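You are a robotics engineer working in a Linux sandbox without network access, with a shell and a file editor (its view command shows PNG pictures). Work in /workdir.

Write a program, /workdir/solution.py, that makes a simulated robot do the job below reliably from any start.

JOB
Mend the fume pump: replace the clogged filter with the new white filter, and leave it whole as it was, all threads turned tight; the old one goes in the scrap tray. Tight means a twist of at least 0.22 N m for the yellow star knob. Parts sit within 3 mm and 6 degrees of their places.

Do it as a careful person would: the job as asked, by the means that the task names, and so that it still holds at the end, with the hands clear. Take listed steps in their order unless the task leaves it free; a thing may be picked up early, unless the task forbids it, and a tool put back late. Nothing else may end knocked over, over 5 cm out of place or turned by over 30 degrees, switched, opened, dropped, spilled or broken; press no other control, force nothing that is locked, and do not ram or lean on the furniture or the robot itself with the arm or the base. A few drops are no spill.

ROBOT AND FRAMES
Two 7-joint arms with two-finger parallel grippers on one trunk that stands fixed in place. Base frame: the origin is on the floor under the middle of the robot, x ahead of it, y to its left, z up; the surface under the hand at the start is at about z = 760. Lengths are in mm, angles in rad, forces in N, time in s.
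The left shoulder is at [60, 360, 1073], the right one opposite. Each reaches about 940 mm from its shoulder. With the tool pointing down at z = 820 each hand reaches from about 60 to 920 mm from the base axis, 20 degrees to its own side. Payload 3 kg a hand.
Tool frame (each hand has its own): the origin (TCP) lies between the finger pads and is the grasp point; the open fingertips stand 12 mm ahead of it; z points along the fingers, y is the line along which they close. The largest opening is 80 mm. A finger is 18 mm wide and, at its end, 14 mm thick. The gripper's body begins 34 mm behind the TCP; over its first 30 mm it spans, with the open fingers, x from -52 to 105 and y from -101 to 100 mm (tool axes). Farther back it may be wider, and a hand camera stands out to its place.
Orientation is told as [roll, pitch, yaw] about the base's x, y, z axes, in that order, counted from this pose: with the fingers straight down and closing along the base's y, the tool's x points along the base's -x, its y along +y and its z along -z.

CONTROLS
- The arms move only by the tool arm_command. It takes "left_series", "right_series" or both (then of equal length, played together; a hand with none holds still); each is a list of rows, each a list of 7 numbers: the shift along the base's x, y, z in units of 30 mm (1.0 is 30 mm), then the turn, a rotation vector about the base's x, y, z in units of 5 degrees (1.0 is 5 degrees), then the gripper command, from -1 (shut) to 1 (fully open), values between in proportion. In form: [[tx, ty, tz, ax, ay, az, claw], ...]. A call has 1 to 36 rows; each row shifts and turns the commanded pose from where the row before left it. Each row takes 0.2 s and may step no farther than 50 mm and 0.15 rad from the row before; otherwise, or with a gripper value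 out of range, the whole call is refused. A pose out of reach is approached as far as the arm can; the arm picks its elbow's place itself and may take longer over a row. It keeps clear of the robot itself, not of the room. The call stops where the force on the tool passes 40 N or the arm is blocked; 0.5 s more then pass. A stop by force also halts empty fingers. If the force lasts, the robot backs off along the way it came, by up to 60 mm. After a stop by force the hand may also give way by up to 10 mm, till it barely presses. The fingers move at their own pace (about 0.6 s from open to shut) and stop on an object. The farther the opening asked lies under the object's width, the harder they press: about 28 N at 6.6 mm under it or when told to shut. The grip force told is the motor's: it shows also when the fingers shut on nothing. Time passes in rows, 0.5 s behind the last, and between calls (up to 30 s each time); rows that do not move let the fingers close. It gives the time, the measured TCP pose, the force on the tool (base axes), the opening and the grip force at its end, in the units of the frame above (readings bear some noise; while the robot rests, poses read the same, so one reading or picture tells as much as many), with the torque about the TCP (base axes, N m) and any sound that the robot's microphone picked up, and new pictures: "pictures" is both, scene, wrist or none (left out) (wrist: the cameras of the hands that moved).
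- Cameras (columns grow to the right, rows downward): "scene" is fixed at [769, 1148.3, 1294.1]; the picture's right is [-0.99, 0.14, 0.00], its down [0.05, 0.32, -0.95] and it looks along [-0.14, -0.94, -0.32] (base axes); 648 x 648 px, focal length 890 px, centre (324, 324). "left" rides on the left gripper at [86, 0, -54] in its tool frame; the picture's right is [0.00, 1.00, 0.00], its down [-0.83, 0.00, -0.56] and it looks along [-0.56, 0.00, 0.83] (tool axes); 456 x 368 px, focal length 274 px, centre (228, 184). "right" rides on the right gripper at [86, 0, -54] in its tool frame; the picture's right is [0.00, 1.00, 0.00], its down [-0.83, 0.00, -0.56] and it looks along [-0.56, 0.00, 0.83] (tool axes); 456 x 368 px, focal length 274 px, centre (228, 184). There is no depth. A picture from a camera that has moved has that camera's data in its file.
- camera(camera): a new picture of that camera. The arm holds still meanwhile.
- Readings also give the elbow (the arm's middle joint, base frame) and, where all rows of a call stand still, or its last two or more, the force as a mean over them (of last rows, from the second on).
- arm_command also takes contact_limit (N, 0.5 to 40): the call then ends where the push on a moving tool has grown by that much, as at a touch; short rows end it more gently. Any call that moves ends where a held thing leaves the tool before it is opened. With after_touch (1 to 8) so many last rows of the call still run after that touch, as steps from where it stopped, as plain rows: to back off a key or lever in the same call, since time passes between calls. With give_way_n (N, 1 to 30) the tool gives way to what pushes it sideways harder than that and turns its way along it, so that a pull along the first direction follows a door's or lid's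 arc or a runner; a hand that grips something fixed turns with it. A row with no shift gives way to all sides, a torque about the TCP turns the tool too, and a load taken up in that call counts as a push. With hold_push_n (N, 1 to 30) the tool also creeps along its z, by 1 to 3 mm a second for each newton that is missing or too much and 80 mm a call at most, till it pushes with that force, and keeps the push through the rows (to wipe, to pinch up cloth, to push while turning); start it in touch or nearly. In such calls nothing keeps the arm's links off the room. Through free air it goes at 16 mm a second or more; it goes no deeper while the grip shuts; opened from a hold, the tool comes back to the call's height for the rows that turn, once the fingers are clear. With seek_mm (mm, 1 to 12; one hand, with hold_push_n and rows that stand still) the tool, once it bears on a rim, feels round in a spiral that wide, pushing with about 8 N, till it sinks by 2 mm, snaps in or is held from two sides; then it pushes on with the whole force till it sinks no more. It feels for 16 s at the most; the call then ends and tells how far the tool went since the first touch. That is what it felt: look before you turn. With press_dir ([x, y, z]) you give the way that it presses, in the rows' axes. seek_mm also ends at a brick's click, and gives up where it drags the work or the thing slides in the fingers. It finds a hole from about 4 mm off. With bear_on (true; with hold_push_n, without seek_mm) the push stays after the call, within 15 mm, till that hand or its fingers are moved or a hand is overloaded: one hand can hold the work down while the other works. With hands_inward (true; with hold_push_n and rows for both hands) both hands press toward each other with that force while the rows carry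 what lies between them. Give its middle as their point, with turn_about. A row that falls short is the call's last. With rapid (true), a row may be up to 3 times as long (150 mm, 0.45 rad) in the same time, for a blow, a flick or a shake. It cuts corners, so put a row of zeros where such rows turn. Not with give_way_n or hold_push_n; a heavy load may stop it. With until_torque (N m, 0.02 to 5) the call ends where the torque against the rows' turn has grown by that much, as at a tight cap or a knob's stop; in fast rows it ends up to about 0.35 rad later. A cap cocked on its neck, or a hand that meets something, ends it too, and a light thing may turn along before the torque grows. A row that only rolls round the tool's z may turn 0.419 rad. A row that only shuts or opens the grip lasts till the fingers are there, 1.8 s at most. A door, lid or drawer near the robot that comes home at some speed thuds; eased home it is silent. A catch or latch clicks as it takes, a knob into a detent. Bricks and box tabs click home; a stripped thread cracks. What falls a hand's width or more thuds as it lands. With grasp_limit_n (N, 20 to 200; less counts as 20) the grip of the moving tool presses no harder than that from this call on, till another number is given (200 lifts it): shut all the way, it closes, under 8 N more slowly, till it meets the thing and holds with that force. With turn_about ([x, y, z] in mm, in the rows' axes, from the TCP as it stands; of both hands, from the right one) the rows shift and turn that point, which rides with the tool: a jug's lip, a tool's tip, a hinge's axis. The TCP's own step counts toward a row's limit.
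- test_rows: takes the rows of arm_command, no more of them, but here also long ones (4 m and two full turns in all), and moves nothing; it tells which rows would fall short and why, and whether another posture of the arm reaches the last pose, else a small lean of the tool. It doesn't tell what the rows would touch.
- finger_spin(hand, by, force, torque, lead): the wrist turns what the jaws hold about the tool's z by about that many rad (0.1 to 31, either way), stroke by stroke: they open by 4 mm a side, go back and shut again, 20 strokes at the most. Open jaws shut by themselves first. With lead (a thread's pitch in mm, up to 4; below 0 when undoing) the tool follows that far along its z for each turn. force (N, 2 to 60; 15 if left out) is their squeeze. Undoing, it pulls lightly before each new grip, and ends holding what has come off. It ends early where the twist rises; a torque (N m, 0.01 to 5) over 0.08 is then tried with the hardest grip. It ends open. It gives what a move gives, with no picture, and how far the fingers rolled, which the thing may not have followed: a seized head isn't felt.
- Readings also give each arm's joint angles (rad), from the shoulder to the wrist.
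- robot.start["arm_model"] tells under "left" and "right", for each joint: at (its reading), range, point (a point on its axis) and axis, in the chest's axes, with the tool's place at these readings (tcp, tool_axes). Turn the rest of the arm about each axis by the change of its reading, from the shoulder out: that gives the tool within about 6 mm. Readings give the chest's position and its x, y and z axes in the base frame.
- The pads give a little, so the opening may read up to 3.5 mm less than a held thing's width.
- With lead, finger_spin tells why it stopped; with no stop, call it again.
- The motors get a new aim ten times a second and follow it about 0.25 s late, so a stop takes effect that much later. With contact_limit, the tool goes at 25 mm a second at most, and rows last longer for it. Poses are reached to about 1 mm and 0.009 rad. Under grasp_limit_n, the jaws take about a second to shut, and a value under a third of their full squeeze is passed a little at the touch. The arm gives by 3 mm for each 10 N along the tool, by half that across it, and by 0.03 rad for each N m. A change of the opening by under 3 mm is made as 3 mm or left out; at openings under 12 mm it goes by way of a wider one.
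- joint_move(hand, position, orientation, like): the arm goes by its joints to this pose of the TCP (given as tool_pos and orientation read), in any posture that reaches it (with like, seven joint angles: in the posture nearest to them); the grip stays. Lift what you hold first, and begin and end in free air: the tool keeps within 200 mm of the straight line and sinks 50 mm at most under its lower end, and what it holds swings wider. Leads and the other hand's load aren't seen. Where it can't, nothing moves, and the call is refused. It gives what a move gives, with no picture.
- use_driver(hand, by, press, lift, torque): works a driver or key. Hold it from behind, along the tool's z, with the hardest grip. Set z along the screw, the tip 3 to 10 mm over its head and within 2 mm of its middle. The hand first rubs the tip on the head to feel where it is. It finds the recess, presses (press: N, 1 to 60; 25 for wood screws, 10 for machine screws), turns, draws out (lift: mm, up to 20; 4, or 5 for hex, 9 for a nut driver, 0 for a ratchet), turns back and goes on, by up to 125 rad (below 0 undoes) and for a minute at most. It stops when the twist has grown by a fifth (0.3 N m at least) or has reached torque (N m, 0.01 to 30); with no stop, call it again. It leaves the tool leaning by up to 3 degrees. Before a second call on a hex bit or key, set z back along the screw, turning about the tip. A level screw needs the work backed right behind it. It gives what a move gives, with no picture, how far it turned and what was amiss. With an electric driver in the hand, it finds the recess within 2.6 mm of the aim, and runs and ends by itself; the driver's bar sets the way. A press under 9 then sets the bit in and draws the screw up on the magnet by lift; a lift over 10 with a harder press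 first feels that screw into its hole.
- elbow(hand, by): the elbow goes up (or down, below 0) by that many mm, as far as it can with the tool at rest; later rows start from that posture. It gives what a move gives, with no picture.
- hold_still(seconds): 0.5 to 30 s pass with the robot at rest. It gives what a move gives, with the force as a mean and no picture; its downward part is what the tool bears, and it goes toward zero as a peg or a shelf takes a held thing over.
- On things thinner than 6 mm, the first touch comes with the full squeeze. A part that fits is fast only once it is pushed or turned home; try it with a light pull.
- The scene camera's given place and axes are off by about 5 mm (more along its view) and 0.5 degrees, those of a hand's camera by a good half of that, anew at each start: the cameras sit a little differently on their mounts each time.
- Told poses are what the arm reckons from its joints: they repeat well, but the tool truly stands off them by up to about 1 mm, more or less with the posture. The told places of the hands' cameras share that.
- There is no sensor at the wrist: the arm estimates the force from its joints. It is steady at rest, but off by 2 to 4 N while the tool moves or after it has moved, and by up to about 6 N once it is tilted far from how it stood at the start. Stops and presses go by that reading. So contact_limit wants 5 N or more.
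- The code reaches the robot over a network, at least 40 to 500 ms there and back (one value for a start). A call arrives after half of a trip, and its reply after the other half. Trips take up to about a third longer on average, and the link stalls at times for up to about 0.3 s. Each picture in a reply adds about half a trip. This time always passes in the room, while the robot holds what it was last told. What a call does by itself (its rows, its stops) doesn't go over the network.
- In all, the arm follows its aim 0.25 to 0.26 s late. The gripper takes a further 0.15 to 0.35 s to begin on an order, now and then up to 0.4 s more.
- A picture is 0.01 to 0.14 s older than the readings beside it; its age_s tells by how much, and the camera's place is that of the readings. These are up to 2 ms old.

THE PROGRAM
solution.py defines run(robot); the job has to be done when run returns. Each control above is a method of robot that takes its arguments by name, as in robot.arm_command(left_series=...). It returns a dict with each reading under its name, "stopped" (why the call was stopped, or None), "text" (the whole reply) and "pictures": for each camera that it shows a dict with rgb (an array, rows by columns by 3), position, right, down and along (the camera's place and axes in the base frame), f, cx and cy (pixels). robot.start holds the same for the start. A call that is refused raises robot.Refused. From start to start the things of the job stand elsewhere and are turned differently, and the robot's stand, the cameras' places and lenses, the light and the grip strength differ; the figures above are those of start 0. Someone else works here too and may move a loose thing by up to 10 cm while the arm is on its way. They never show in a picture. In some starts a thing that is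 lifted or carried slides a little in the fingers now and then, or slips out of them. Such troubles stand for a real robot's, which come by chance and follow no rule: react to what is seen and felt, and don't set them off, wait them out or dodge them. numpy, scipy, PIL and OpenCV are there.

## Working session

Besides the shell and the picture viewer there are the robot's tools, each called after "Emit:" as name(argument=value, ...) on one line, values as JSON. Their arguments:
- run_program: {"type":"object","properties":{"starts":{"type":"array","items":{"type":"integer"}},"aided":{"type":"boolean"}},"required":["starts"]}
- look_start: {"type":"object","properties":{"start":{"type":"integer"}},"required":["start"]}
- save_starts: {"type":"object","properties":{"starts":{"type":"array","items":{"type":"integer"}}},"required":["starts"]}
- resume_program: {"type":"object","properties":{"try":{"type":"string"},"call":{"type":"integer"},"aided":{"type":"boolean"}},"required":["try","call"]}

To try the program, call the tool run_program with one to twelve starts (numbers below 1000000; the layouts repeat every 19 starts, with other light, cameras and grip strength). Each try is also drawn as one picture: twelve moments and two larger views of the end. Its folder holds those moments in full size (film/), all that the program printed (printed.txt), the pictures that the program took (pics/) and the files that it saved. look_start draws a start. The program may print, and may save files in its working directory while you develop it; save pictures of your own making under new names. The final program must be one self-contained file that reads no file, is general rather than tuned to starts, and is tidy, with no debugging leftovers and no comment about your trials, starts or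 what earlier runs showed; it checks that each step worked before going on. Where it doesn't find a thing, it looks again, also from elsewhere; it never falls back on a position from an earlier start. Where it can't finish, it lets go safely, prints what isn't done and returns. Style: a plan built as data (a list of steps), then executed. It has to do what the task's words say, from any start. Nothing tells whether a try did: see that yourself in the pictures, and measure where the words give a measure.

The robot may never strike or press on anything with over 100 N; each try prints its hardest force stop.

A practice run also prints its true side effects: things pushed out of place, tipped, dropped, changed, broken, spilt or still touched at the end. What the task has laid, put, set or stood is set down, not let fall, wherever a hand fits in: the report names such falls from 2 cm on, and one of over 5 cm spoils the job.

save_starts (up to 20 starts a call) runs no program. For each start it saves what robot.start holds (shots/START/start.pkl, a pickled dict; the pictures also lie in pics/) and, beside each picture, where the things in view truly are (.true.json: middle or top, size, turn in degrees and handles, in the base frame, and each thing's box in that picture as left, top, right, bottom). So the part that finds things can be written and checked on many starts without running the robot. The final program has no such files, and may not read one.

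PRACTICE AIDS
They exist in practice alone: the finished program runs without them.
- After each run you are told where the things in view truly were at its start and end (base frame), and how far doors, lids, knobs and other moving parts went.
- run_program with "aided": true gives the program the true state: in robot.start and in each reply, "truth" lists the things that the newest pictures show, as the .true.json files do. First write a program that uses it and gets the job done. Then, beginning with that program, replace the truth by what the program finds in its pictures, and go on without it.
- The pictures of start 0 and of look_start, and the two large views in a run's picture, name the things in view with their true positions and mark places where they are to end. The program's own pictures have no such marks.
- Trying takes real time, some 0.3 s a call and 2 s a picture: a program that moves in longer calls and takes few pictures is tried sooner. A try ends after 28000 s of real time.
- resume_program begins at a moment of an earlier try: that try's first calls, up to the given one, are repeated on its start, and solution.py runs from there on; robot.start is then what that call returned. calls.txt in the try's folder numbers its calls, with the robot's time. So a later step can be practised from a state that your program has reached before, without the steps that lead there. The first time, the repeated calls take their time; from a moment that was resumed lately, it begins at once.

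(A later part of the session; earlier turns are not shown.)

```bash
cd /workdir; ls; ls dev; wc -l dev/p*.py solution.py; cat dev/build.sh
```

```text
dev
pics
runs
shots
solution.py
start0
tmp
build.sh
clean.py
e1.py
e10.py
e11.py
e2.py
e3.py
e4.py
e5.py
e6.py
e7.py
e8.py
e9.py
ed.py
lg.sh
lib0.py
mock.py
mont.py
old
p1_old.py
p1_vision.py
p2_motion.py
p2_v1.py
p3_job.py
p3_v1.py
p9_dev.py
pk.py
run0.py
sh.py
t1.py
t10.py
t11.py
t12.py
t13.py
t14.py
t15.py
t16.py
t17.py
t18.py
t19.py
t2.py
t20.py
t21.py
t22.py
t23.py
t24.py
t25.py
t26.py
t27.py
t28.py
t29.py
t3.py
t30.py
t31.py
t4.py
t5.py
t6.py
t7.py
t8.py
t9.py
util.py
vt.py
   534 dev/p1_old.py
   559 dev/p1_vision.py
   237 dev/p2_motion.py
   146 dev/p2_v1.py
   649 dev/p3_job.py
   489 dev/p3_v1.py
    69 dev/p9_dev.py
    13 dev/pk.py
  1514 solution.py
  4210 total
#!/bin/sh
cd /workdir/dev
cat p1_vision.py p2_motion.py p3_job.py > clean.py
if [ "$1" = clean ]; then cp clean.py ../solution.py; else cat clean.py p9_dev.py $1 > ../solution.py; fi
python3 -c "import ast;ast.parse(open('/workdir/solution.py').read())" && wc -l ../solution.py
```

```bash
cd /workdir/dev; cat p1_vision.py
```

```text
"""Mend the fume pump: swap the clogged filter for the new one and close the pump again.

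Lengths are in mm, angles in degrees, forces in N and torques in N m.  Every thing is found
in the hand cameras by fitting its outline to the picture.  The job is the list PLAN at the end.
"""
import copy
from collections import namedtuple
from dataclasses import dataclass, replace

import cv2
import numpy as np
from scipy.ndimage import map_coordinates
from scipy.optimize import least_squares
from scipy.spatial.transform import Rotation

BENCH = 760.0
UP = np.array([0.0, 0.0, 1.0])


# ---------------------------------------------------------------- geometry

def turn(axis, degrees):
    return Rotation.from_rotvec(degrees * np.asarray(axis, float), degrees=True).as_matrix()


def unit(v):
    return v / np.maximum(np.linalg.norm(v, axis=-1, keepdims=True), 1e-9)


def wrap(angle, period=360.0):
    return (angle + period / 2) % period - period / 2


def direction(v):
    return np.degrees(np.arctan2(v[1], v[0]))


def at_height(xy, z):
    return np.array([xy[0], xy[1], z], float)


def apart(a, b):
    """The distance of two places as seen from above."""
    return np.linalg.norm(np.asarray(a)[..., :2] - np.asarray(b)[..., :2], axis=-1)


def grid(*axes):
    return np.stack(np.meshgrid(*axes, indexing="ij"), -1).reshape(-1, len(axes)).astype(float)


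@dataclass
class Pose:
    """A frame: R holds its axes as columns, p is its origin."""
    R: np.ndarray
    p: np.ndarray

    def __matmul__(self, other):
        return Pose(self.R @ other.R, self.R @ other.p + self.p)

    def inverse(self):
        return Pose(self.R.T, -self.R.T @ self.p)

    def place(self, points):
        return np.asarray(points, float) @ self.R.T + self.p

    def local(self, points):
        return (np.asarray(points, float) - self.p) @ self.R

    def shifted(self, by):
        return Pose(self.R, self.p + by)

    def halfway(self, other):
        half_turn = Rotation.from_rotvec(Rotation.from_matrix(other.R @ self.R.T).as_rotvec() / 2)
        return Pose(half_turn.as_matrix() @ self.R, (self.p + other.p) / 2)

    @property
    def tilt(self):
        return np.degrees(np.arccos(np.clip(self.R[2, 2], -1, 1)))

    @property
    def upside_down(self):
        return self.tilt > 120

    @property
    def heading(self):
        return direction(self.R[:, 0])


def upright(xy, z, heading=0.0):
    return Pose(turn(UP, heading), at_height(xy, z))


# ---------------------------------------------------------------- the things

# Points on a thing's edges.  The sign is 1 where its tone falls outwards, 0 where it may also rise.
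Edges = namedtuple("Edges", "points tangents outward sign")


def joined(pieces):
    return Edges(*map(np.concatenate, zip(*pieces)))


def only(edges, keep):
    return Edges(*(column[keep] for column in edges))


def circle(radius, height, count, centre=(0, 0), sign=1):
    phi = np.linspace(0, 2 * np.pi, count, endpoint=False)
    outward = np.stack([np.cos(phi), np.sin(phi), 0 * phi], 1)
    return Edges(at_height(centre, height) + radius * outward, np.cross(UP, outward), outward, np.full(count, sign))


def rectangle(x0, x1, y0, y1, height, count=14):
    corners = np.array([(x0, y0, height), (x1, y0, height), (x1, y1, height), (x0, y1, height)], float)
    sides = np.roll(corners, -1, 0) - corners
    points = corners[:, None] + np.linspace(0.08, 0.92, count)[:, None] * sides[:, None]
    tangents = np.repeat(unit(sides), count, 0)
    return Edges(points.reshape(-1, 3), tangents, np.cross(tangents, UP), np.ones(4 * count))


def lowest(thing, pose):
    return pose.place(thing.solid)[:, 2].min()


class Pump:
    """Its frame lies on the bench under the stud, with y along the housing."""
    name, tone, height, radius = "fume pump", "not red", 151.0, 55.0
    top, pitch = 55.7, 1.0
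    mark, slant = (0, 10, top), 20.0   # the point to watch past a held part, and the slant to watch it at
    core = (("yellow", grid((-12, -28, 4), (78, 56, 99), (top,))),
            ("red", np.r_[grid((20, 38), (55, 75, 95), (top,)), grid((-42, 42), (-34, 34), (top,))]))
    solid = np.r_[grid(np.linspace(-52, 52, 11), np.linspace(-55, 129, 19), (top,)), circle(40, 66, 24).points]
    stud = grid((0,), (0,), np.linspace(66, height, 10))

    def outline(self, eye):
        """The label, the four screws and the near side of the base ring."""
        screws = [circle(2.6, self.top, 10, xy) for xy in grid((-42, 42), (-45, 105))]
        ring = circle(38.9, self.top, 80)
        near = np.sum((eye - ring.points) * ring.outward, 1) > 5
        return joined([rectangle(-34.3, 9.9, 49.6, 105.9, self.top), only(ring, near), *screws])


class Tray:
    name, tone, height, radius = "scrap tray", "yellow", 19.0, 60.0
    floor, inside = 2.0, (25.0, 33.0, 33.0)
    mark, slant = (0, 0, 0), 14.0
    core = (("yellow", grid((0, -32, -16, 16, 32), (0, -40, -20, 20, 40), (height,))),)
    rim, foot = rectangle(-46, 46, -53.5, 53.5, height), rectangle(-46, 46, -53.5, 53.5, 0)
    solid = rim.points

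    def outline(self, eye):
        """The foot of the walls that face the eye, and the rim of the others."""
        near = np.sum((eye - self.rim.points) * self.rim.outward, 1) > 0
        return joined([only(self.rim, ~near), only(self.foot, near)])


@dataclass(frozen=True)
class Drum:
    """A piece of a part: a cylinder about the part's axis, or a six-lobed star."""
    radius: float
    low: float
    high: float
    lobe: float = 0.0
    glass: bool = False

    def reach(self, points):
        return self.radius + self.lobe * np.cos(6 * np.arctan2(points[..., 1], points[..., 0]))

    def contains(self, points, margin):
        return (np.hypot(points[..., 0], points[..., 1]) < self.reach(points) - margin) \
            & (points[..., 2] > self.low + margin) & (points[..., 2] < self.high - margin)

    def rim(self, count):
        radial = circle(1, 0, count).points
        return self.reach(radial)[:, None] * radial

    def outline(self, eye):
        rim = self.rim(60 if self.lobe else 40)
        tangents = unit(np.roll(rim, -1, 0) - np.roll(rim, 1, 0))
        outward = np.cross(tangents, UP)
        facing = np.sum((eye - rim) * outward, 1)
        pieces = []
        for height, end in ((self.low, -1), (self.high, 1)):
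            side_seen, end_seen = facing > 0, end * (eye[2] - height) > 0
            edges = Edges(rim + height * UP, tangents, outward + end * UP, 1 - (side_seen & end_seen | self.glass))
            pieces.append(only(edges, (side_seen | end_seen) & (end < 0 or not self.glass)))
        heights = np.arange(self.low + 2, self.high - 1.5, 3.5)[:, None]
        for i in np.flatnonzero(facing * np.roll(facing, -1) < 0):
            j = (i + 1) % len(rim)
            flank = rim[i] + (rim[j] - rim[i]) * facing[i] / (facing[i] - facing[j])
            pieces.append(Edges(flank + heights * UP, UP + 0 * heights, outward[i] + 0 * heights,
                                np.full(len(heights), 1 - self.glass)))
        return joined(pieces)


@dataclass(frozen=True, eq=False)
class Part:
    """A part of the stack on the stud.  Its frame lies at its foot.

    It is held by its second drum, and by its first when it lies upside down.
    """
    name: str
    tone: str            # the picture channel in which it stands out
    drums: tuple
    bore: float          # radius of the hole through it
    seat: float          # height of its foot over the bench when it sits on the pump
    tilts: tuple         # at which it can come to rest
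    grip_height: float   # of the tool point over its foot
    grip_width: float
    leans: tuple         # of the tool, in order of preference
    foot_grip: float     # how far the fingertips pass its foot when it lies upside down

    @property
    def height(self):
        return self.drums[-1].high

    @property
    def radius(self):
        return max(drum.radius + drum.lobe for drum in self.drums)

    @property
    def core(self):
        drum = self.drums[1]
        heights = np.linspace(drum.high, drum.low, 5)[[1, 3]]
        return ((self.tone, np.concatenate([circle(0.7 * (drum.radius - drum.lobe), z, 6).points for z in heights])),)

    @property
    def solid(self):
        return np.concatenate([drum.rim(24) + z * UP for drum in self.drums
                               for z in np.linspace(drum.low, drum.high, 2 + int(drum.high - drum.low) // 15)])

    def width(self, by_foot):
        return 2 * self.drums[0].radius if by_foot else self.grip_width

    def rests(self, level, tilts=None, step=12):
        """The poses over the origin in which it can lie on a level."""
        poses = [Pose(turn(UP, heading) @ turn((1, 0, 0), tilt), np.zeros(3)) for tilt in tilts or self.tilts
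                 for heading in (range(0, 360, step) if tilt % 180 else headings(self))]
        return [pose.shifted((level - lowest(self, pose)) * UP) for pose in poses]

    def blocks(self, points, margin):
        return np.any([drum.contains(points, margin) for drum in self.drums if not drum.glass], 0)

    def outline(self, eye):
        edges = joined([drum.outline(eye) for drum in self.drums])
        rays = unit(eye - edges.points)[:, None] * np.arange(0.7, 50, 0.7)[:, None]
        hidden = self.blocks(edges.points[:, None] + rays, 0.2).any(1) \
            | self.blocks(edges.points + (0.5, 0.5, 0) * edges.outward, -0.1)
        on_itself = self.blocks((edges.points + 0.5 * edges.outward)[:, None] - rays, 0).any(1)
        edges = edges._replace(sign=edges.sign * ~on_itself * (self.tone != "metal"))
        edges = only(edges, ~hidden & ((edges.sign > 0) | (self.tone != "yellow")))
        if self.bore and not -5 < eye[2] < self.height + 5:
            end = self.height * (eye[2] > 0) if not self.drums[0].glass else np.clip(eye[2], self.drums[1].low, self.height)
            return joined([edges, circle(self.bore, end, 16, sign=int(self.tone == "metal"))])
        return edges


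PUMP, TRAY = Pump(), Tray()
KNOB = Part("yellow star knob", "yellow", (Drum(8.3, 0, 11), Drum(15.3, 11, 21.4, lobe=2.2)), bore=0, seat=141,
            tilts=(0, 58, 90, 180), grip_height=17, grip_width=32, leans=(0, 15), foot_grip=8)
COVER = Part("clear cover", "dark", (Drum(35.3, 0, 65, glass=True), Drum(13.4, 63.8, 80.5)), bore=3.8, seat=60,
             tilts=(0, 90, 147, 180), grip_height=81, grip_width=27, leans=(0, 15), foot_grip=20)
DISC = Part("clamp disc", "metal", (Drum(21.6, 0, 3), Drum(9.25, 3, 13.7)), bore=3.85, seat=110,
            tilts=(0, 180), grip_height=16.5, grip_width=18, leans=(0, 15), foot_grip=5)
OLD = Part("clogged filter", "dark", (Drum(25.7, 0, 2.5), Drum(25, 2.5, 40.8), Drum(25.7, 40.8, 43.3)), bore=13.7,
           seat=66, tilts=(0, 90), grip_height=47, grip_width=51, leans=(30,), foot_grip=12)
NEW = replace(OLD, name="white filter")


# ---------------------------------------------------------------- pictures

EDGE_FLOOR = {"yellow": 0.06, "not red": 0.025, "dark": 0.01, "metal": 0.01}


def sample(image, uv):
    """Bilinear values of a one-channel image at pixel places (..., 2)."""
    return map_coordinates(image, [uv[..., 1] - 0.5, uv[..., 0] - 0.5], order=1, mode="nearest")


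def pick(image, uv):
    """Nearest values of an image at pixel places; places outside get those of the border."""
    rows, columns = image.shape[:2]
    return image[np.clip(uv[..., 1], 0, rows - 1).astype(int), np.clip(uv[..., 0], 0, columns - 1).astype(int)]


def slope(image):
    soft = cv2.GaussianBlur(image, (0, 0), 1.0)
    return np.dstack([cv2.Sobel(soft, cv2.CV_32F, 1, 0), cv2.Sobel(soft, cv2.CV_32F, 0, 1)]) / 8


class View:
    """One picture of a hand camera, with the tool's pose at that moment.

    The mount holds three shifts and three turns by which the camera stands off its told pose.
    """

    def __init__(self, picture, tool, gap, mount):
        self.focal, self.centre = float(picture["f"]), np.array([picture["cx"], picture["cy"]], float)
        axes = np.column_stack([picture[key] for key in ("right", "down", "along")]).astype(float)
        self.told = Pose(Rotation.from_matrix(axes).as_matrix(), np.array(picture["position"], float))
        self.tool, self.eye = tool, self.mounted(mount)
        self.split_colours(cv2.GaussianBlur(np.asarray(picture["rgb"], np.float32), (0, 0), 0.7))
        self.clear = np.pad(np.ones(np.subtract(self.grey.shape, 4), np.uint8), 2)
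        for side in (-1, 1):
            for xs, ys, zs in (((-10, 10), (-1, 16), (-7.5, 13)), ((-12, 12), (4, 17), (-10, -4)),
                               ((-12, 12), (6, 28), (-36, -9))):
                self.blank(tool.place(grid(xs, side * (gap / 2 + np.array(ys)), zs)))

    def split_colours(self, rgb):
        """Makes channels that tell the things apart whatever the light and the colour cast."""
        white = np.median(rgb[rgb.sum(2) >= np.percentile(rgb.sum(2), 85)], axis=0)
        rgb = rgb / np.clip(white / white.mean(), 0.88, 1.12) / max(white.mean(), 120)
        r, g, b = np.moveaxis(rgb, 2, 0)
        total, self.grey = r + g + b + 0.12, rgb.mean(2)
        yellow = np.clip(3 * (np.minimum(r, 1.3 * g) - b - np.maximum(r - 1.6 * g, 0)) / total, 0, 1)
        self.tones = {"yellow": yellow, "not red": g - r, "dark": -np.sqrt(self.grey + 0.05), "metal": -self.grey}
        self.slopes = {name: slope(tone) for name, tone in self.tones.items()}
        self.colours = {"yellow": yellow > 0.35, "red": r - 1.15 * np.maximum(g, b) > 0.04 * total,
                        "dark": self.grey < 0.7, "metal": (rgb.std(2) < 0.03 * total) & (self.grey > 0.12)}

    def mounted(self, mount):
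        return self.told @ Pose(Rotation.from_rotvec(mount[3:], degrees=True).as_matrix(), mount[:3])

    def blank(self, points):
        cv2.fillConvexPoly(self.clear, cv2.convexHull(self.project(points).astype(np.int32)), 0)

    def past(self, parts):
        """This view without the pixels that the parts (a dict of their poses) hide."""
        view = copy.copy(self)
        view.clear = self.clear.copy()
        for part, pose in parts.items():
            for drum in part.drums:
                if not drum.glass:
                    rims = [circle(drum.radius + drum.lobe + 1.5, z, 16).points for z in (drum.low, drum.high)]
                    view.blank(pose.place(np.concatenate(rims)))
        return view

    def project(self, points, eye=None):
        seen = (eye or self.eye).local(points)
        return self.centre + self.focal * seen[..., :2] / np.maximum(seen[..., 2:], 1.0)

    def on_level(self, uv, z):
        """The places at height z that these pixels show."""
        rays = np.c_[(uv - self.centre) / self.focal, np.ones(len(uv))] @ self.eye.R.T
        return self.eye.p + rays * (z - self.eye.p[2]) / np.minimum(rays[:, 2:], -1e-3)

    def outline(self, thing, pose):
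        """A thing's edges in the picture: their points in its frame, pixels, outward normals and signs."""
        edges = thing.outline(pose.local(self.eye.p))
        uv, ahead, outside = (self.project(pose.place(edges.points + 0.1 * step))
                              for step in (0, edges.tangents, edges.outward))
        normal = unit(ahead - uv)[:, ::-1] * (1, -1)
        normal[np.sum(normal * (outside - uv), 1) < 0] *= -1
        return edges.points, uv, normal, edges.sign

    def match(self, thing, pose, reach):
        """Pairs a thing's outline with the picture's edges within so many pixels.

        Gives the paired points, their pixels, normals and weights, and the share of the outline that fits.
        """
        points, uv, normal, sign = self.outline(thing, pose)
        offsets = np.arange(-reach - 1, reach + 1.01, 0.5)
        profile = sample(self.tones[thing.tone], uv[:, None] + offsets[:, None] * normal[:, None])
        fall = profile[:, :-2] - profile[:, 2:]
        fall = np.where(sign[:, None] > 0, fall, np.abs(fall))
        before, here, after, offsets = fall[:, :-2], fall[:, 1:-1], fall[:, 2:], offsets[2:-2]
        peak = (here >= before) & (here > after) & (here > EDGE_FLOOR[thing.tone])
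        edge = np.arange(len(uv)), np.argmax(peak * np.sqrt(np.abs(here)) * np.exp(-(offsets / reach) ** 2), 1)
        offset = offsets[edge[1]] + 0.25 * (before - after)[edge] / np.minimum(before - 2 * here + after, -1e-6)[edge]
        weight = (0.6 + 0.4 * sign) * pick(self.clear, uv)
        found = peak[edge] & (weight > 0)
        share = weight[found & (np.abs(offset) < 1.1)].sum() / max(weight.sum(), 0.3 * len(uv))
        return (points[found], (uv + offset[:, None] * normal)[found], normal[found], weight[found]), share

    def misses(self, pairs, pose, eye=None):
        points, uv, normal, weight = pairs
        return weight * np.sum((self.project(pose.place(points), eye) - uv) * normal, 1)


# ---------------------------------------------------------------- finding things

def settle(misses, unknowns):
    """Least squares in which far misses (pixels) count little and each unknown is held near 0 +- 1."""
    def residuals(x):
        miss = misses(x)
        return np.r_[np.sign(miss) * np.sqrt(0.5 * np.log1p((miss / 0.6) ** 2)), x]

    return least_squares(residuals, unknowns, max_nfev=20).x


def fit(views, thing, start, spread, axes):
    """Fits a thing's outline; spread tells how far it may shift along and turn about the axes."""
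    pivot, unknowns, pose = start.place(0.8 * thing.height * UP), np.zeros(6), start

    def posed(unknowns):
        change = unknowns * spread
        R = Rotation.from_rotvec(axes @ change[3:], degrees=True).as_matrix()
        return Pose(R @ start.R, R @ (start.p - pivot) + pivot + axes @ change[:3])

    for reach in (5, 3, 2):
        pairs = {view: view.match(thing, pose, reach)[0] for view in views}
        unknowns = settle(lambda x: np.concatenate([view.misses(pairs[view], posed(x)) for view in views]), unknowns)
        pose = posed(unknowns)
    return pose


def coloured(view, thing, pose, shifts):
    """Those shifts of a pose at which the picture has the thing's colours."""
    for colour, points in thing.core:
        uv = view.project(pose.place(points) + shifts[:, None])
        shown = pick(view.clear, uv) > 0
        shifts = shifts[(pick(view.colours[colour], uv) & shown).sum(1) > 0.75 * np.maximum(shown.sum(1), 2)]
    return shifts


def rate(view, thing, pose, shifts):
    """How well the picture's edges show the thing at each shift of a pose, from 0 to 1."""
    points, _, normal, sign = view.outline(thing, pose.shifted(shifts.mean(0)))
    uv = view.project(pose.place(points) + shifts[:, None])
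    slopes = pick(view.slopes[thing.tone], uv)
    fall = -np.sum(slopes * normal, 2)
    fall = np.where(sign > 0, np.maximum(fall, 0), np.abs(fall))
    merit = fall / (fall + EDGE_FLOOR[thing.tone]) * (fall / (np.linalg.norm(slopes, axis=2) + 1e-6)) ** 4
    weight = (0.6 + 0.4 * sign) * pick(view.clear, uv)
    return np.sum(merit * weight, 1) / np.maximum(weight.sum(1), 0.3 * len(points))


def best(finds):
    return max(finds, key=lambda find: find[1])


def best_of(views, thing, guesses, spread, axes=np.eye(3)):
    """The best fitting pose near any of the guesses (pairs of a pose and its shifts), and its rating."""
    rated = []
    for pose, shifts in guesses:
        for view in views:
            shifts = coloured(view, thing, pose, shifts)
        tiles = np.round(shifts / 60)
        for tile in np.unique(tiles, axis=0):
            some = shifts[(tiles == tile).all(1)]
            ratings = sum(rate(view, thing, pose, some) for view in views)
            rated.append((ratings.max(), pose.shifted(some[ratings.argmax()])))
    fits = [(None, 0.0)]
    for _, guess in sorted(rated, key=lambda pair: -pair[0])[:4 * len(views)]:
        pose = fit(views, thing, guess, spread, axes)
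        rating = np.mean([(view.match(thing, pose, 2)[1], *rate(view, thing, pose, np.zeros((1, 3)))) for view in views])
        fits.append((pose, rating - 0.05 * max(BENCH - 2.5 - lowest(thing, pose), 0)))
    return best(fits)


def headings(thing):
    """The headings at which a standing thing looks different."""
    return {PUMP: range(0, 360, 4), TRAY: range(0, 180, 6), KNOB: range(0, 60, 12)}.get(thing, (0,))


def seek_near(view, thing, pose, radius=10):
    """Looks for a thing close to where it should be."""
    steps = np.arange(-radius, radius + 0.1, 1.0)
    turns = headings(thing) if thing is KNOB else (0,)
    guesses = [(pose @ upright((0, 0), 0, angle), grid(steps, steps, (0,))) for angle in turns]
    return best_of([view], thing, guesses, (5, 5, 0, 0, 0, 5))


def seek_wide(views, thing, rests, allowed):
    """Looks for a thing at rest in any of the ways given (poses over the origin), wherever it is allowed.

    One view takes the height and the tilt from the rest; more views measure them.
    """
    view, (colour, points) = views[0], thing.core[0]
    patches = view.colours[colour].astype(np.uint8)
    pixels = 2 * np.argwhere((patches * view.clear)[::2, ::2])[:, ::-1] + 0.5
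    guesses = []
    for rest in rests:
        anchor = rest.place(points[0])
        shifts = view.on_level(pixels, anchor[2]) - anchor
        guesses.append((rest, shifts[allowed(rest.p + shifts) & (apart(anchor + shifts, view.eye.p) < 550)]))
    return best_of(views, thing, guesses, (8, 8, 3, 4, 4, 8) if len(views) > 1 else (8, 8, 0, 0, 0, 8))


def seek_fallen(views, part, place, pump, others):
    """Looks round a place for a part that lies on the bench or the pump, is perched on something or leans on it.

    It is not to be mistaken for any of the others, and counts as leaning only if that fits plainly better.
    """
    def near(centre, radius):
        return lambda places: apart(places, centre) < radius

    past = [view.past(others) for view in views]
    pose, rating = best([seek_wide(past, part, part.rests(BENCH), near(place, 200)),
                         seek_wide(past, part, part.rests(BENCH + PUMP.top), near(pump.place((0, 37, 0)), 110))])
    finds = [(pose, rating)]
    if rating < 0.72:
        perched = [rest for level in np.arange(15, PUMP.height + 2, 4) for rest in part.rests(BENCH + level, (0, 20), 45)]
        finds.append(seek_wide(views, part, perched, lambda places: near(place, 70)(places) | near(pump.p, 25)(places)))
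    if 0.3 < rating < 0.72:
        leaning = part.rests(BENCH, range(15, max(part.tilts), 15))
        other, fits = seek_wide(past, part, leaning, near(pose.p, part.height + 15))
        finds.append((other, fits - 0.15))
    pose, rating = best(finds)
    on_pump = pose is not None and apart(pose.p, pump.p) < 60 and lowest(part, pose) > BENCH + PUMP.top - 3
    return pose, rating + 0.06 * on_pump   # less of an outline shows against the pump's dark ring


def seek_held(view, part, expected):
    """Looks for a part between the fingers.  It counts as slid or tipped only if that fits plainly better."""
    closing, axis = view.tool.R[:, 1], expected.R[:, 2]
    axes = np.column_stack([np.cross(closing, axis), closing, axis])
    spin, drops = 5 * (part is KNOB), np.arange(-14, 2.1, 0.8)
    firm = best_of([view], part, [(expected, np.zeros((1, 3)))], (0.7, 0.3, 0.1, 0.2, 0.3, spin), axes)
    slid = best_of([view], part, [(expected, drops[:, None] * axis)], (0.5, 0.3, 1, 0.2, 0.3, spin), axes)
    shifts = grid(np.arange(-8, 8.1, 0.8), (0,), drops) @ axes.T
    guesses = [(Pose(turn(closing, tip), view.tool.p) @ expected.shifted(-view.tool.p), shifts)
               for tip in range(-36, 37, 3)]
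    tipped = best_of([view], part, guesses, (2, 0.3, 1, 0.3, 2, spin), axes)
    return (firm, slid, tipped)[np.argmax([firm[1], slid[1] - 0.05, tipped[1] - 0.13])]


def calibrate(sightings):
    """The camera's mount and the pump's pose that agree best with sightings (view, thing, pose) from several sides.

    A thing other than the pump is the topmost part on the stud, which shares the pump's axis.
    """
    rough = {thing: pose for _, thing, pose in sightings}
    origin = np.r_[np.zeros(6), rough[PUMP].p[:2], [pose.heading for pose in rough.values()]]
    spread = np.r_[3, 3, 3, 0.35, 0.35, 0.35, np.full(2 + len(rough), 20)]
    pairs = [view.match(thing, pose @ upright((0, 0), 0, 60 * round((rough[thing].heading - pose.heading) / 60)), 2)[0]
             for view, thing, pose in sightings]

    def solution(unknowns):
        x = origin + spread * unknowns
        return x[:6], {thing: upright(x[6:8], rough[thing].p[2], heading) for thing, heading in zip(rough, x[8:])}

    def misses(unknowns):
        mount, poses = solution(unknowns)
        return np.concatenate([view.misses(some, poses[thing], view.mounted(mount))
                               for (view, thing, _), some in zip(sightings, pairs)])

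    unknowns = least_squares(lambda x: np.r_[misses(x), x], 0 * spread).x
    for reach in (3, 2):
        mount, poses = solution(settle(misses, unknowns))
        for view, _, _ in sightings:
            view.eye = view.mounted(mount)
        pairs = [view.match(thing, poses[thing], reach)[0] for view, thing, _ in sightings]
    mount, poses = solution(settle(misses, unknowns))
    return mount, poses[PUMP]


def free_bench(view):
    """Rows of x, y and room: free places on the bench, each with its distance to the nearest thing or edge."""
    step, size = 5.0, 200
    steps = step * (np.arange(size) - size / 2)
    places = grid(steps, steps, (0,)) + at_height(view.eye.p, BENCH)
    even = cv2.GaussianBlur(view.grey, (0, 0), 1.0)
    bare = (even > 0.55) & (np.linalg.norm(slope(even), axis=2) < 0.012) & ~view.colours["yellow"]
    bare = pick(bare * view.clear, view.project(places)).reshape(size, size)
    _, labels, sizes, _ = cv2.connectedComponentsWithStats(bare.astype(np.uint8), connectivity=4)
    bench = labels == 1 + sizes[1:, cv2.CC_STAT_AREA].argmax()
    room = step * cv2.distanceTransform(bench.astype(np.uint8), cv2.DIST_L2, 5).ravel()
    return np.c_[places[:, :2], room][room > 12]
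```

```bash
cd /workdir/dev; cat p2_motion.py
```

```text
# ---------------------------------------------------------------- the arms

class Trouble(Exception):
    """Something has gone wrong that is worth another try."""


POINTING_DOWN = np.diag([-1.0, 1.0, -1.0])
CAMERA = np.array([86.0, 0.0, -54.0])
HAND_BODY = np.array([(-52, -101, -200), (105, 101, -34)])
FINGERTIP = 12.0
SHOULDER_SPAN, ARM_SPAN, WRIST_SPAN = 88.0, 711.0, 207.0
USUAL_POSTURE = [0.0, -0.4, 0.0, 2.3, 0.0, 1.2, 0.2]


def righting_lean(in_hand):
    """The lean at which a part with this pose in the tool's frame stands upright."""
    return np.degrees(np.arctan2(-in_hand.R[0, 2], -in_hand.R[2, 2]))


def bearable(lean, z):
    """The lean nearest to the given one at which the hand's body clears the bench, its tool point at height z."""
    sides, depth = np.abs(HAND_BODY[:, 0]), -HAND_BODY[1, 2]
    back, forth = np.degrees(np.arccos(np.maximum((BENCH + 8 - z) / np.hypot(sides, depth), -1)) - np.arctan2(sides, depth))
    return np.clip(lean, -min(back, 55), min(forth, 48))


@dataclass
class Stance:
    """How the tool stands: its point, its yaw, and its lean about the line along which it closes."""
    p: np.ndarray
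    yaw: float
    lean: float

    @property
    def pose(self):
        return Pose(turn(UP, self.yaw) @ turn((0, -1, 0), self.lean) @ POINTING_DOWN, self.p)

    @property
    def underside(self):
        """Points along the lower edges of the hand's body."""
        return self.pose.place(grid(HAND_BODY[:, 0], np.linspace(*HAND_BODY[:, 1], 9), HAND_BODY[1:, 2]))

    def backed_off(self, by):
        return replace(self, p=self.pose.place(-by * UP))

    def raised(self, by):
        return replace(self, p=self.p + by * UP)

    def at_least(self, z):
        return self.raised(max(z - self.p[2], 0))

    def towards(self, goal, step):
        """Stances on the straight way to a goal, one for each row."""
        count = max(1, int(np.ceil(max(np.linalg.norm(goal.p - self.p) / step,
                                       np.hypot(goal.yaw - self.yaw, goal.lean - self.lean) / 7.5))))
        return [Stance(*row) for row in zip(*(np.linspace(a, b, count + 1)[1:] for a, b in
                                              ((self.p, goal.p), (self.yaw, goal.yaw), (self.lean, goal.lean))))]

    def clearance(self, points, box):
        """How near a box in the tool's frame comes to any of the points when it goes down to this stance."""
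        local = np.concatenate([self.raised(z).pose.local(points) for z in (0, 15, 30, 45, 60)])
        return np.linalg.norm(local - np.clip(local, *box), axis=1).min(initial=np.inf)


class Arm:
    def __init__(self, robot, side):
        self.robot, self.side, self.readings = robot, side, robot.start
        self.sense = 1 if side == "right" else -1
        self.shoulder = np.array([60.0, -360.0 * self.sense, 1073.0])
        self.home = Stance(np.array([430.0, -480.0 * self.sense, 1090.0]), 0.0, 0.0)
        self.aim = self.tool   # the commanded pose, from which the next row counts, as well as it can be told
        self.opening = 80.0
        self.back = 900.0      # the x beyond which the hand does not go, to keep clear of the back of the bench
        self.mount = np.zeros(6)
        self.held = None       # the part between the fingers
        self.in_hand = None    # its pose in the tool's frame
        self.by_foot = False   # whether it was taken upside down

    def read(self, name):
        return np.array(self.readings[f"{self.side}_{name}"], float)

    @property
    def tool(self):
        return Pose(Rotation.from_euler("xyz", self.read("orientation")).as_matrix() @ POINTING_DOWN,
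                    self.read("tool_pos"))

    @property
    def stance(self):
        """The stance aimed at; the wrist joint tells which whole turn the yaw is in."""
        _, closing, along = self.aim.R.T
        yaw, lean = np.degrees(np.arctan2((-closing[0], along @ np.cross(closing, UP)), (closing[1], -along[2])))
        rough = self.bearing(self.aim.p) + self.sense * (12 - np.degrees(self.read("joint angles")[6]))
        return Stance(self.aim.p, rough + wrap(yaw - rough), lean)

    @property
    def load(self):
        """The pose of the held part."""
        return self.tool @ self.in_hand

    @property
    def foot(self):
        """The height of the held part's lowest point."""
        return lowest(self.held, self.load)

    def bearing(self, place):
        return direction(place - self.shoulder)

    def yaws(self, place):
        """The yaws that the wrist allows over a place, in rising order."""
        return np.sort(self.bearing(place) + self.sense * np.arange(-70, 171, 10))

    def within_reach(self, stance):
        """The stance itself if the arm can and may take it, else the nearest one towards the shoulder."""
        beyond = max(stance.p[0], stance.backed_off(WRIST_SPAN).p[0], self.back) - self.back
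        stance = replace(stance, p=stance.p - (beyond, 0, 0))
        wrist = stance.backed_off(WRIST_SPAN).p - self.shoulder
        excess = np.hypot(*wrist[:2]) - SHOULDER_SPAN - np.sqrt(ARM_SPAN ** 2 - wrist[2] ** 2)
        return replace(stance, p=stance.p - max(excess, 0) * unit(at_height(wrist, 0)))

    def reaches(self, *stances):
        return all(apart(self.within_reach(stance).p, stance.p) < 0.01 for stance in stances)

    def watching(self, place, z, yaw=None, lean=0.0, slant=24.0):
        """A stance at height z whose camera sees a place at that slant, or the nearest one in reach."""
        stance = Stance(at_height(place, z), self.bearing(place) if yaw is None else yaw, lean)
        camera = stance.pose.place(CAMERA)
        ahead = (camera[2] - place[2]) * np.tan(np.radians(slant)) * turn(UP, stance.yaw)[:, 0]
        return self.within_reach(replace(stance, p=stance.p + at_height(place - camera - ahead, 0)))

    def carrying(self, place, yaw):
        """The stance in which the held part rests at a place, as upright as the hand can bring it there."""
        neck = self.held.drums[1].low * UP
        stance = Stance(place + neck, yaw, bearable(righting_lean(self.in_hand), place[2] + self.held.grip_height))
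        stance.p -= stance.pose.R @ self.in_hand.place(neck)
        return stance.raised(place[2] - lowest(self.held, stance.pose @ self.in_hand))

    def command(self, control, **arguments):
        try:
            self.readings = getattr(self.robot, control)(**arguments)
        except self.robot.Refused as refusal:
            raise Trouble(f"the robot refused a move ({refusal})") from refusal

    @property
    def wound_up(self):
        """Whether the shoulder's joints have turned so far against each other that they may reach their ends."""
        return abs(self.read("joint angles")[2]) > 1.2

    def unwind(self):
        self.command("joint_move", hand=self.side, position=self.read("tool_pos").tolist(),
                     orientation=self.read("orientation").tolist(), like=USUAL_POSTURE)
        self.aim = self.tool

    def send(self, poses, pictures="none", **options):
        """Makes one call that goes through the poses, one a row."""
        start, goal = self.aim, poses[-1]
        rows = [[*(b.p - a.p) / 30, *Rotation.from_matrix(b.R @ a.R.T).as_rotvec(degrees=True) / 5, self.opening / 40 - 1]
                for a, b in zip([start, *poses], poses)]
        self.command("arm_command", **{f"{self.side}_series": np.array(rows).tolist()}, pictures=pictures, **options)
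        if self.stopped and "contact_limit" in options:
            way = unit(goal.p - start.p)
            goal = Pose(goal.R, start.p + way * (way @ (self.tool.p - start.p)))
        elif self.stopped or options.keys() & {"give_way_n", "hold_push_n"}:
            goal = self.tool
        self.aim = goal.halfway(self.tool) if np.linalg.norm(goal.p - self.tool.p) < 5 else self.tool
        if self.has_lost_hold():
            raise Trouble(f"the {self.held.name} has slipped out of the fingers")

    @property
    def stopped(self):
        return self.readings["stopped"]

    def has_lost_hold(self):
        return self.held is not None and (self.read("finger_gap") < self.held.width(self.by_foot) - 7
                                          or "left the tool" in (self.stopped or ""))

    def play(self, stances, **options):
        """Goes through the stances, one a row, unless the robot stops on the way."""
        for first in range(0, len(stances), 36):
            self.send([stance.pose for stance in stances[first:first + 36]], **options)
            if self.stopped:
                break

    def move(self, *goals):
        """Goes through free air by way of the goals."""
        path = [self.stance]
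        for goal in goals:
            path += path[-1].towards(goal, 35 if self.held else 40) + [goal]
        path = [self.within_reach(stance) for stance in path[1:-1]]
        self.play(path)
        if self.stopped or np.linalg.norm(self.tool.p - path[-1].p) > 6:
            raise Trouble(f"the {self.side} hand did not get through")

    def feel(self, z, below=0.0, force=7.0, step=4.0):
        """Goes slowly to height z and so far below it, but only up to a firm touch.  Tells whether it got to z."""
        sense = np.sign(z - below - self.aim.p[2])
        for _ in range(5):
            start, before = self.stance, self.tool.p[2]
            self.play(start.towards(start.raised(z - below - start.p[2]), step), contact_limit=force)
            if sense * (z - self.tool.p[2]) < 2.5:
                return True
            if sense * (self.tool.p[2] - before) < 1.5:
                break
        return False

    def twist(self, by, start=None, rate=23.0, **options):
        """Turns about the upright through the tool point, so far a row.  Gives the angle that it got round."""
        start = start or self.stance
        start, rate = (replace(start, lean=0.0), rate) if abs(start.lean) < 1.5 else (start, min(rate, 7.5))
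        angles = np.linspace(0, by, 1 + int(np.ceil(abs(by) / rate)))[1:]
        self.play(self.stance.towards(start, 20) + [replace(start, yaw=start.yaw + angle) for angle in angles],
                  **options)
        return self.stance.yaw - start.yaw

    def jaws(self, opening):
        self.opening = min(opening, 80.0)
        self.send([self.aim])

    def grip(self, part, pose, by_foot=False):
        """Shuts the jaws on a part, which they square up and centre."""
        self.jaws(0)
        if abs(self.read("finger_gap") - part.width(by_foot)) > 5:
            raise Trouble(f"the fingers did not get hold of the {part.name}")
        local = self.tool.inverse() @ pose
        axis = local.R[:, 2]
        R = Rotation.from_rotvec(np.cross(axis, unit(axis * (1, 0, 1)))).as_matrix()
        self.in_hand = Pose(R @ local.R, (R @ local.p) * (1, 0, 1))
        self.held, self.by_foot = part, by_foot

    def let_go(self):
        width, self.held = self.held.width(self.by_foot), None
        self.jaws(width + 16)

    def look(self):
        self.send([self.aim], pictures="wrist")
        return View(self.readings["pictures"][self.side], self.tool, self.read("finger_gap"), self.mount)
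```

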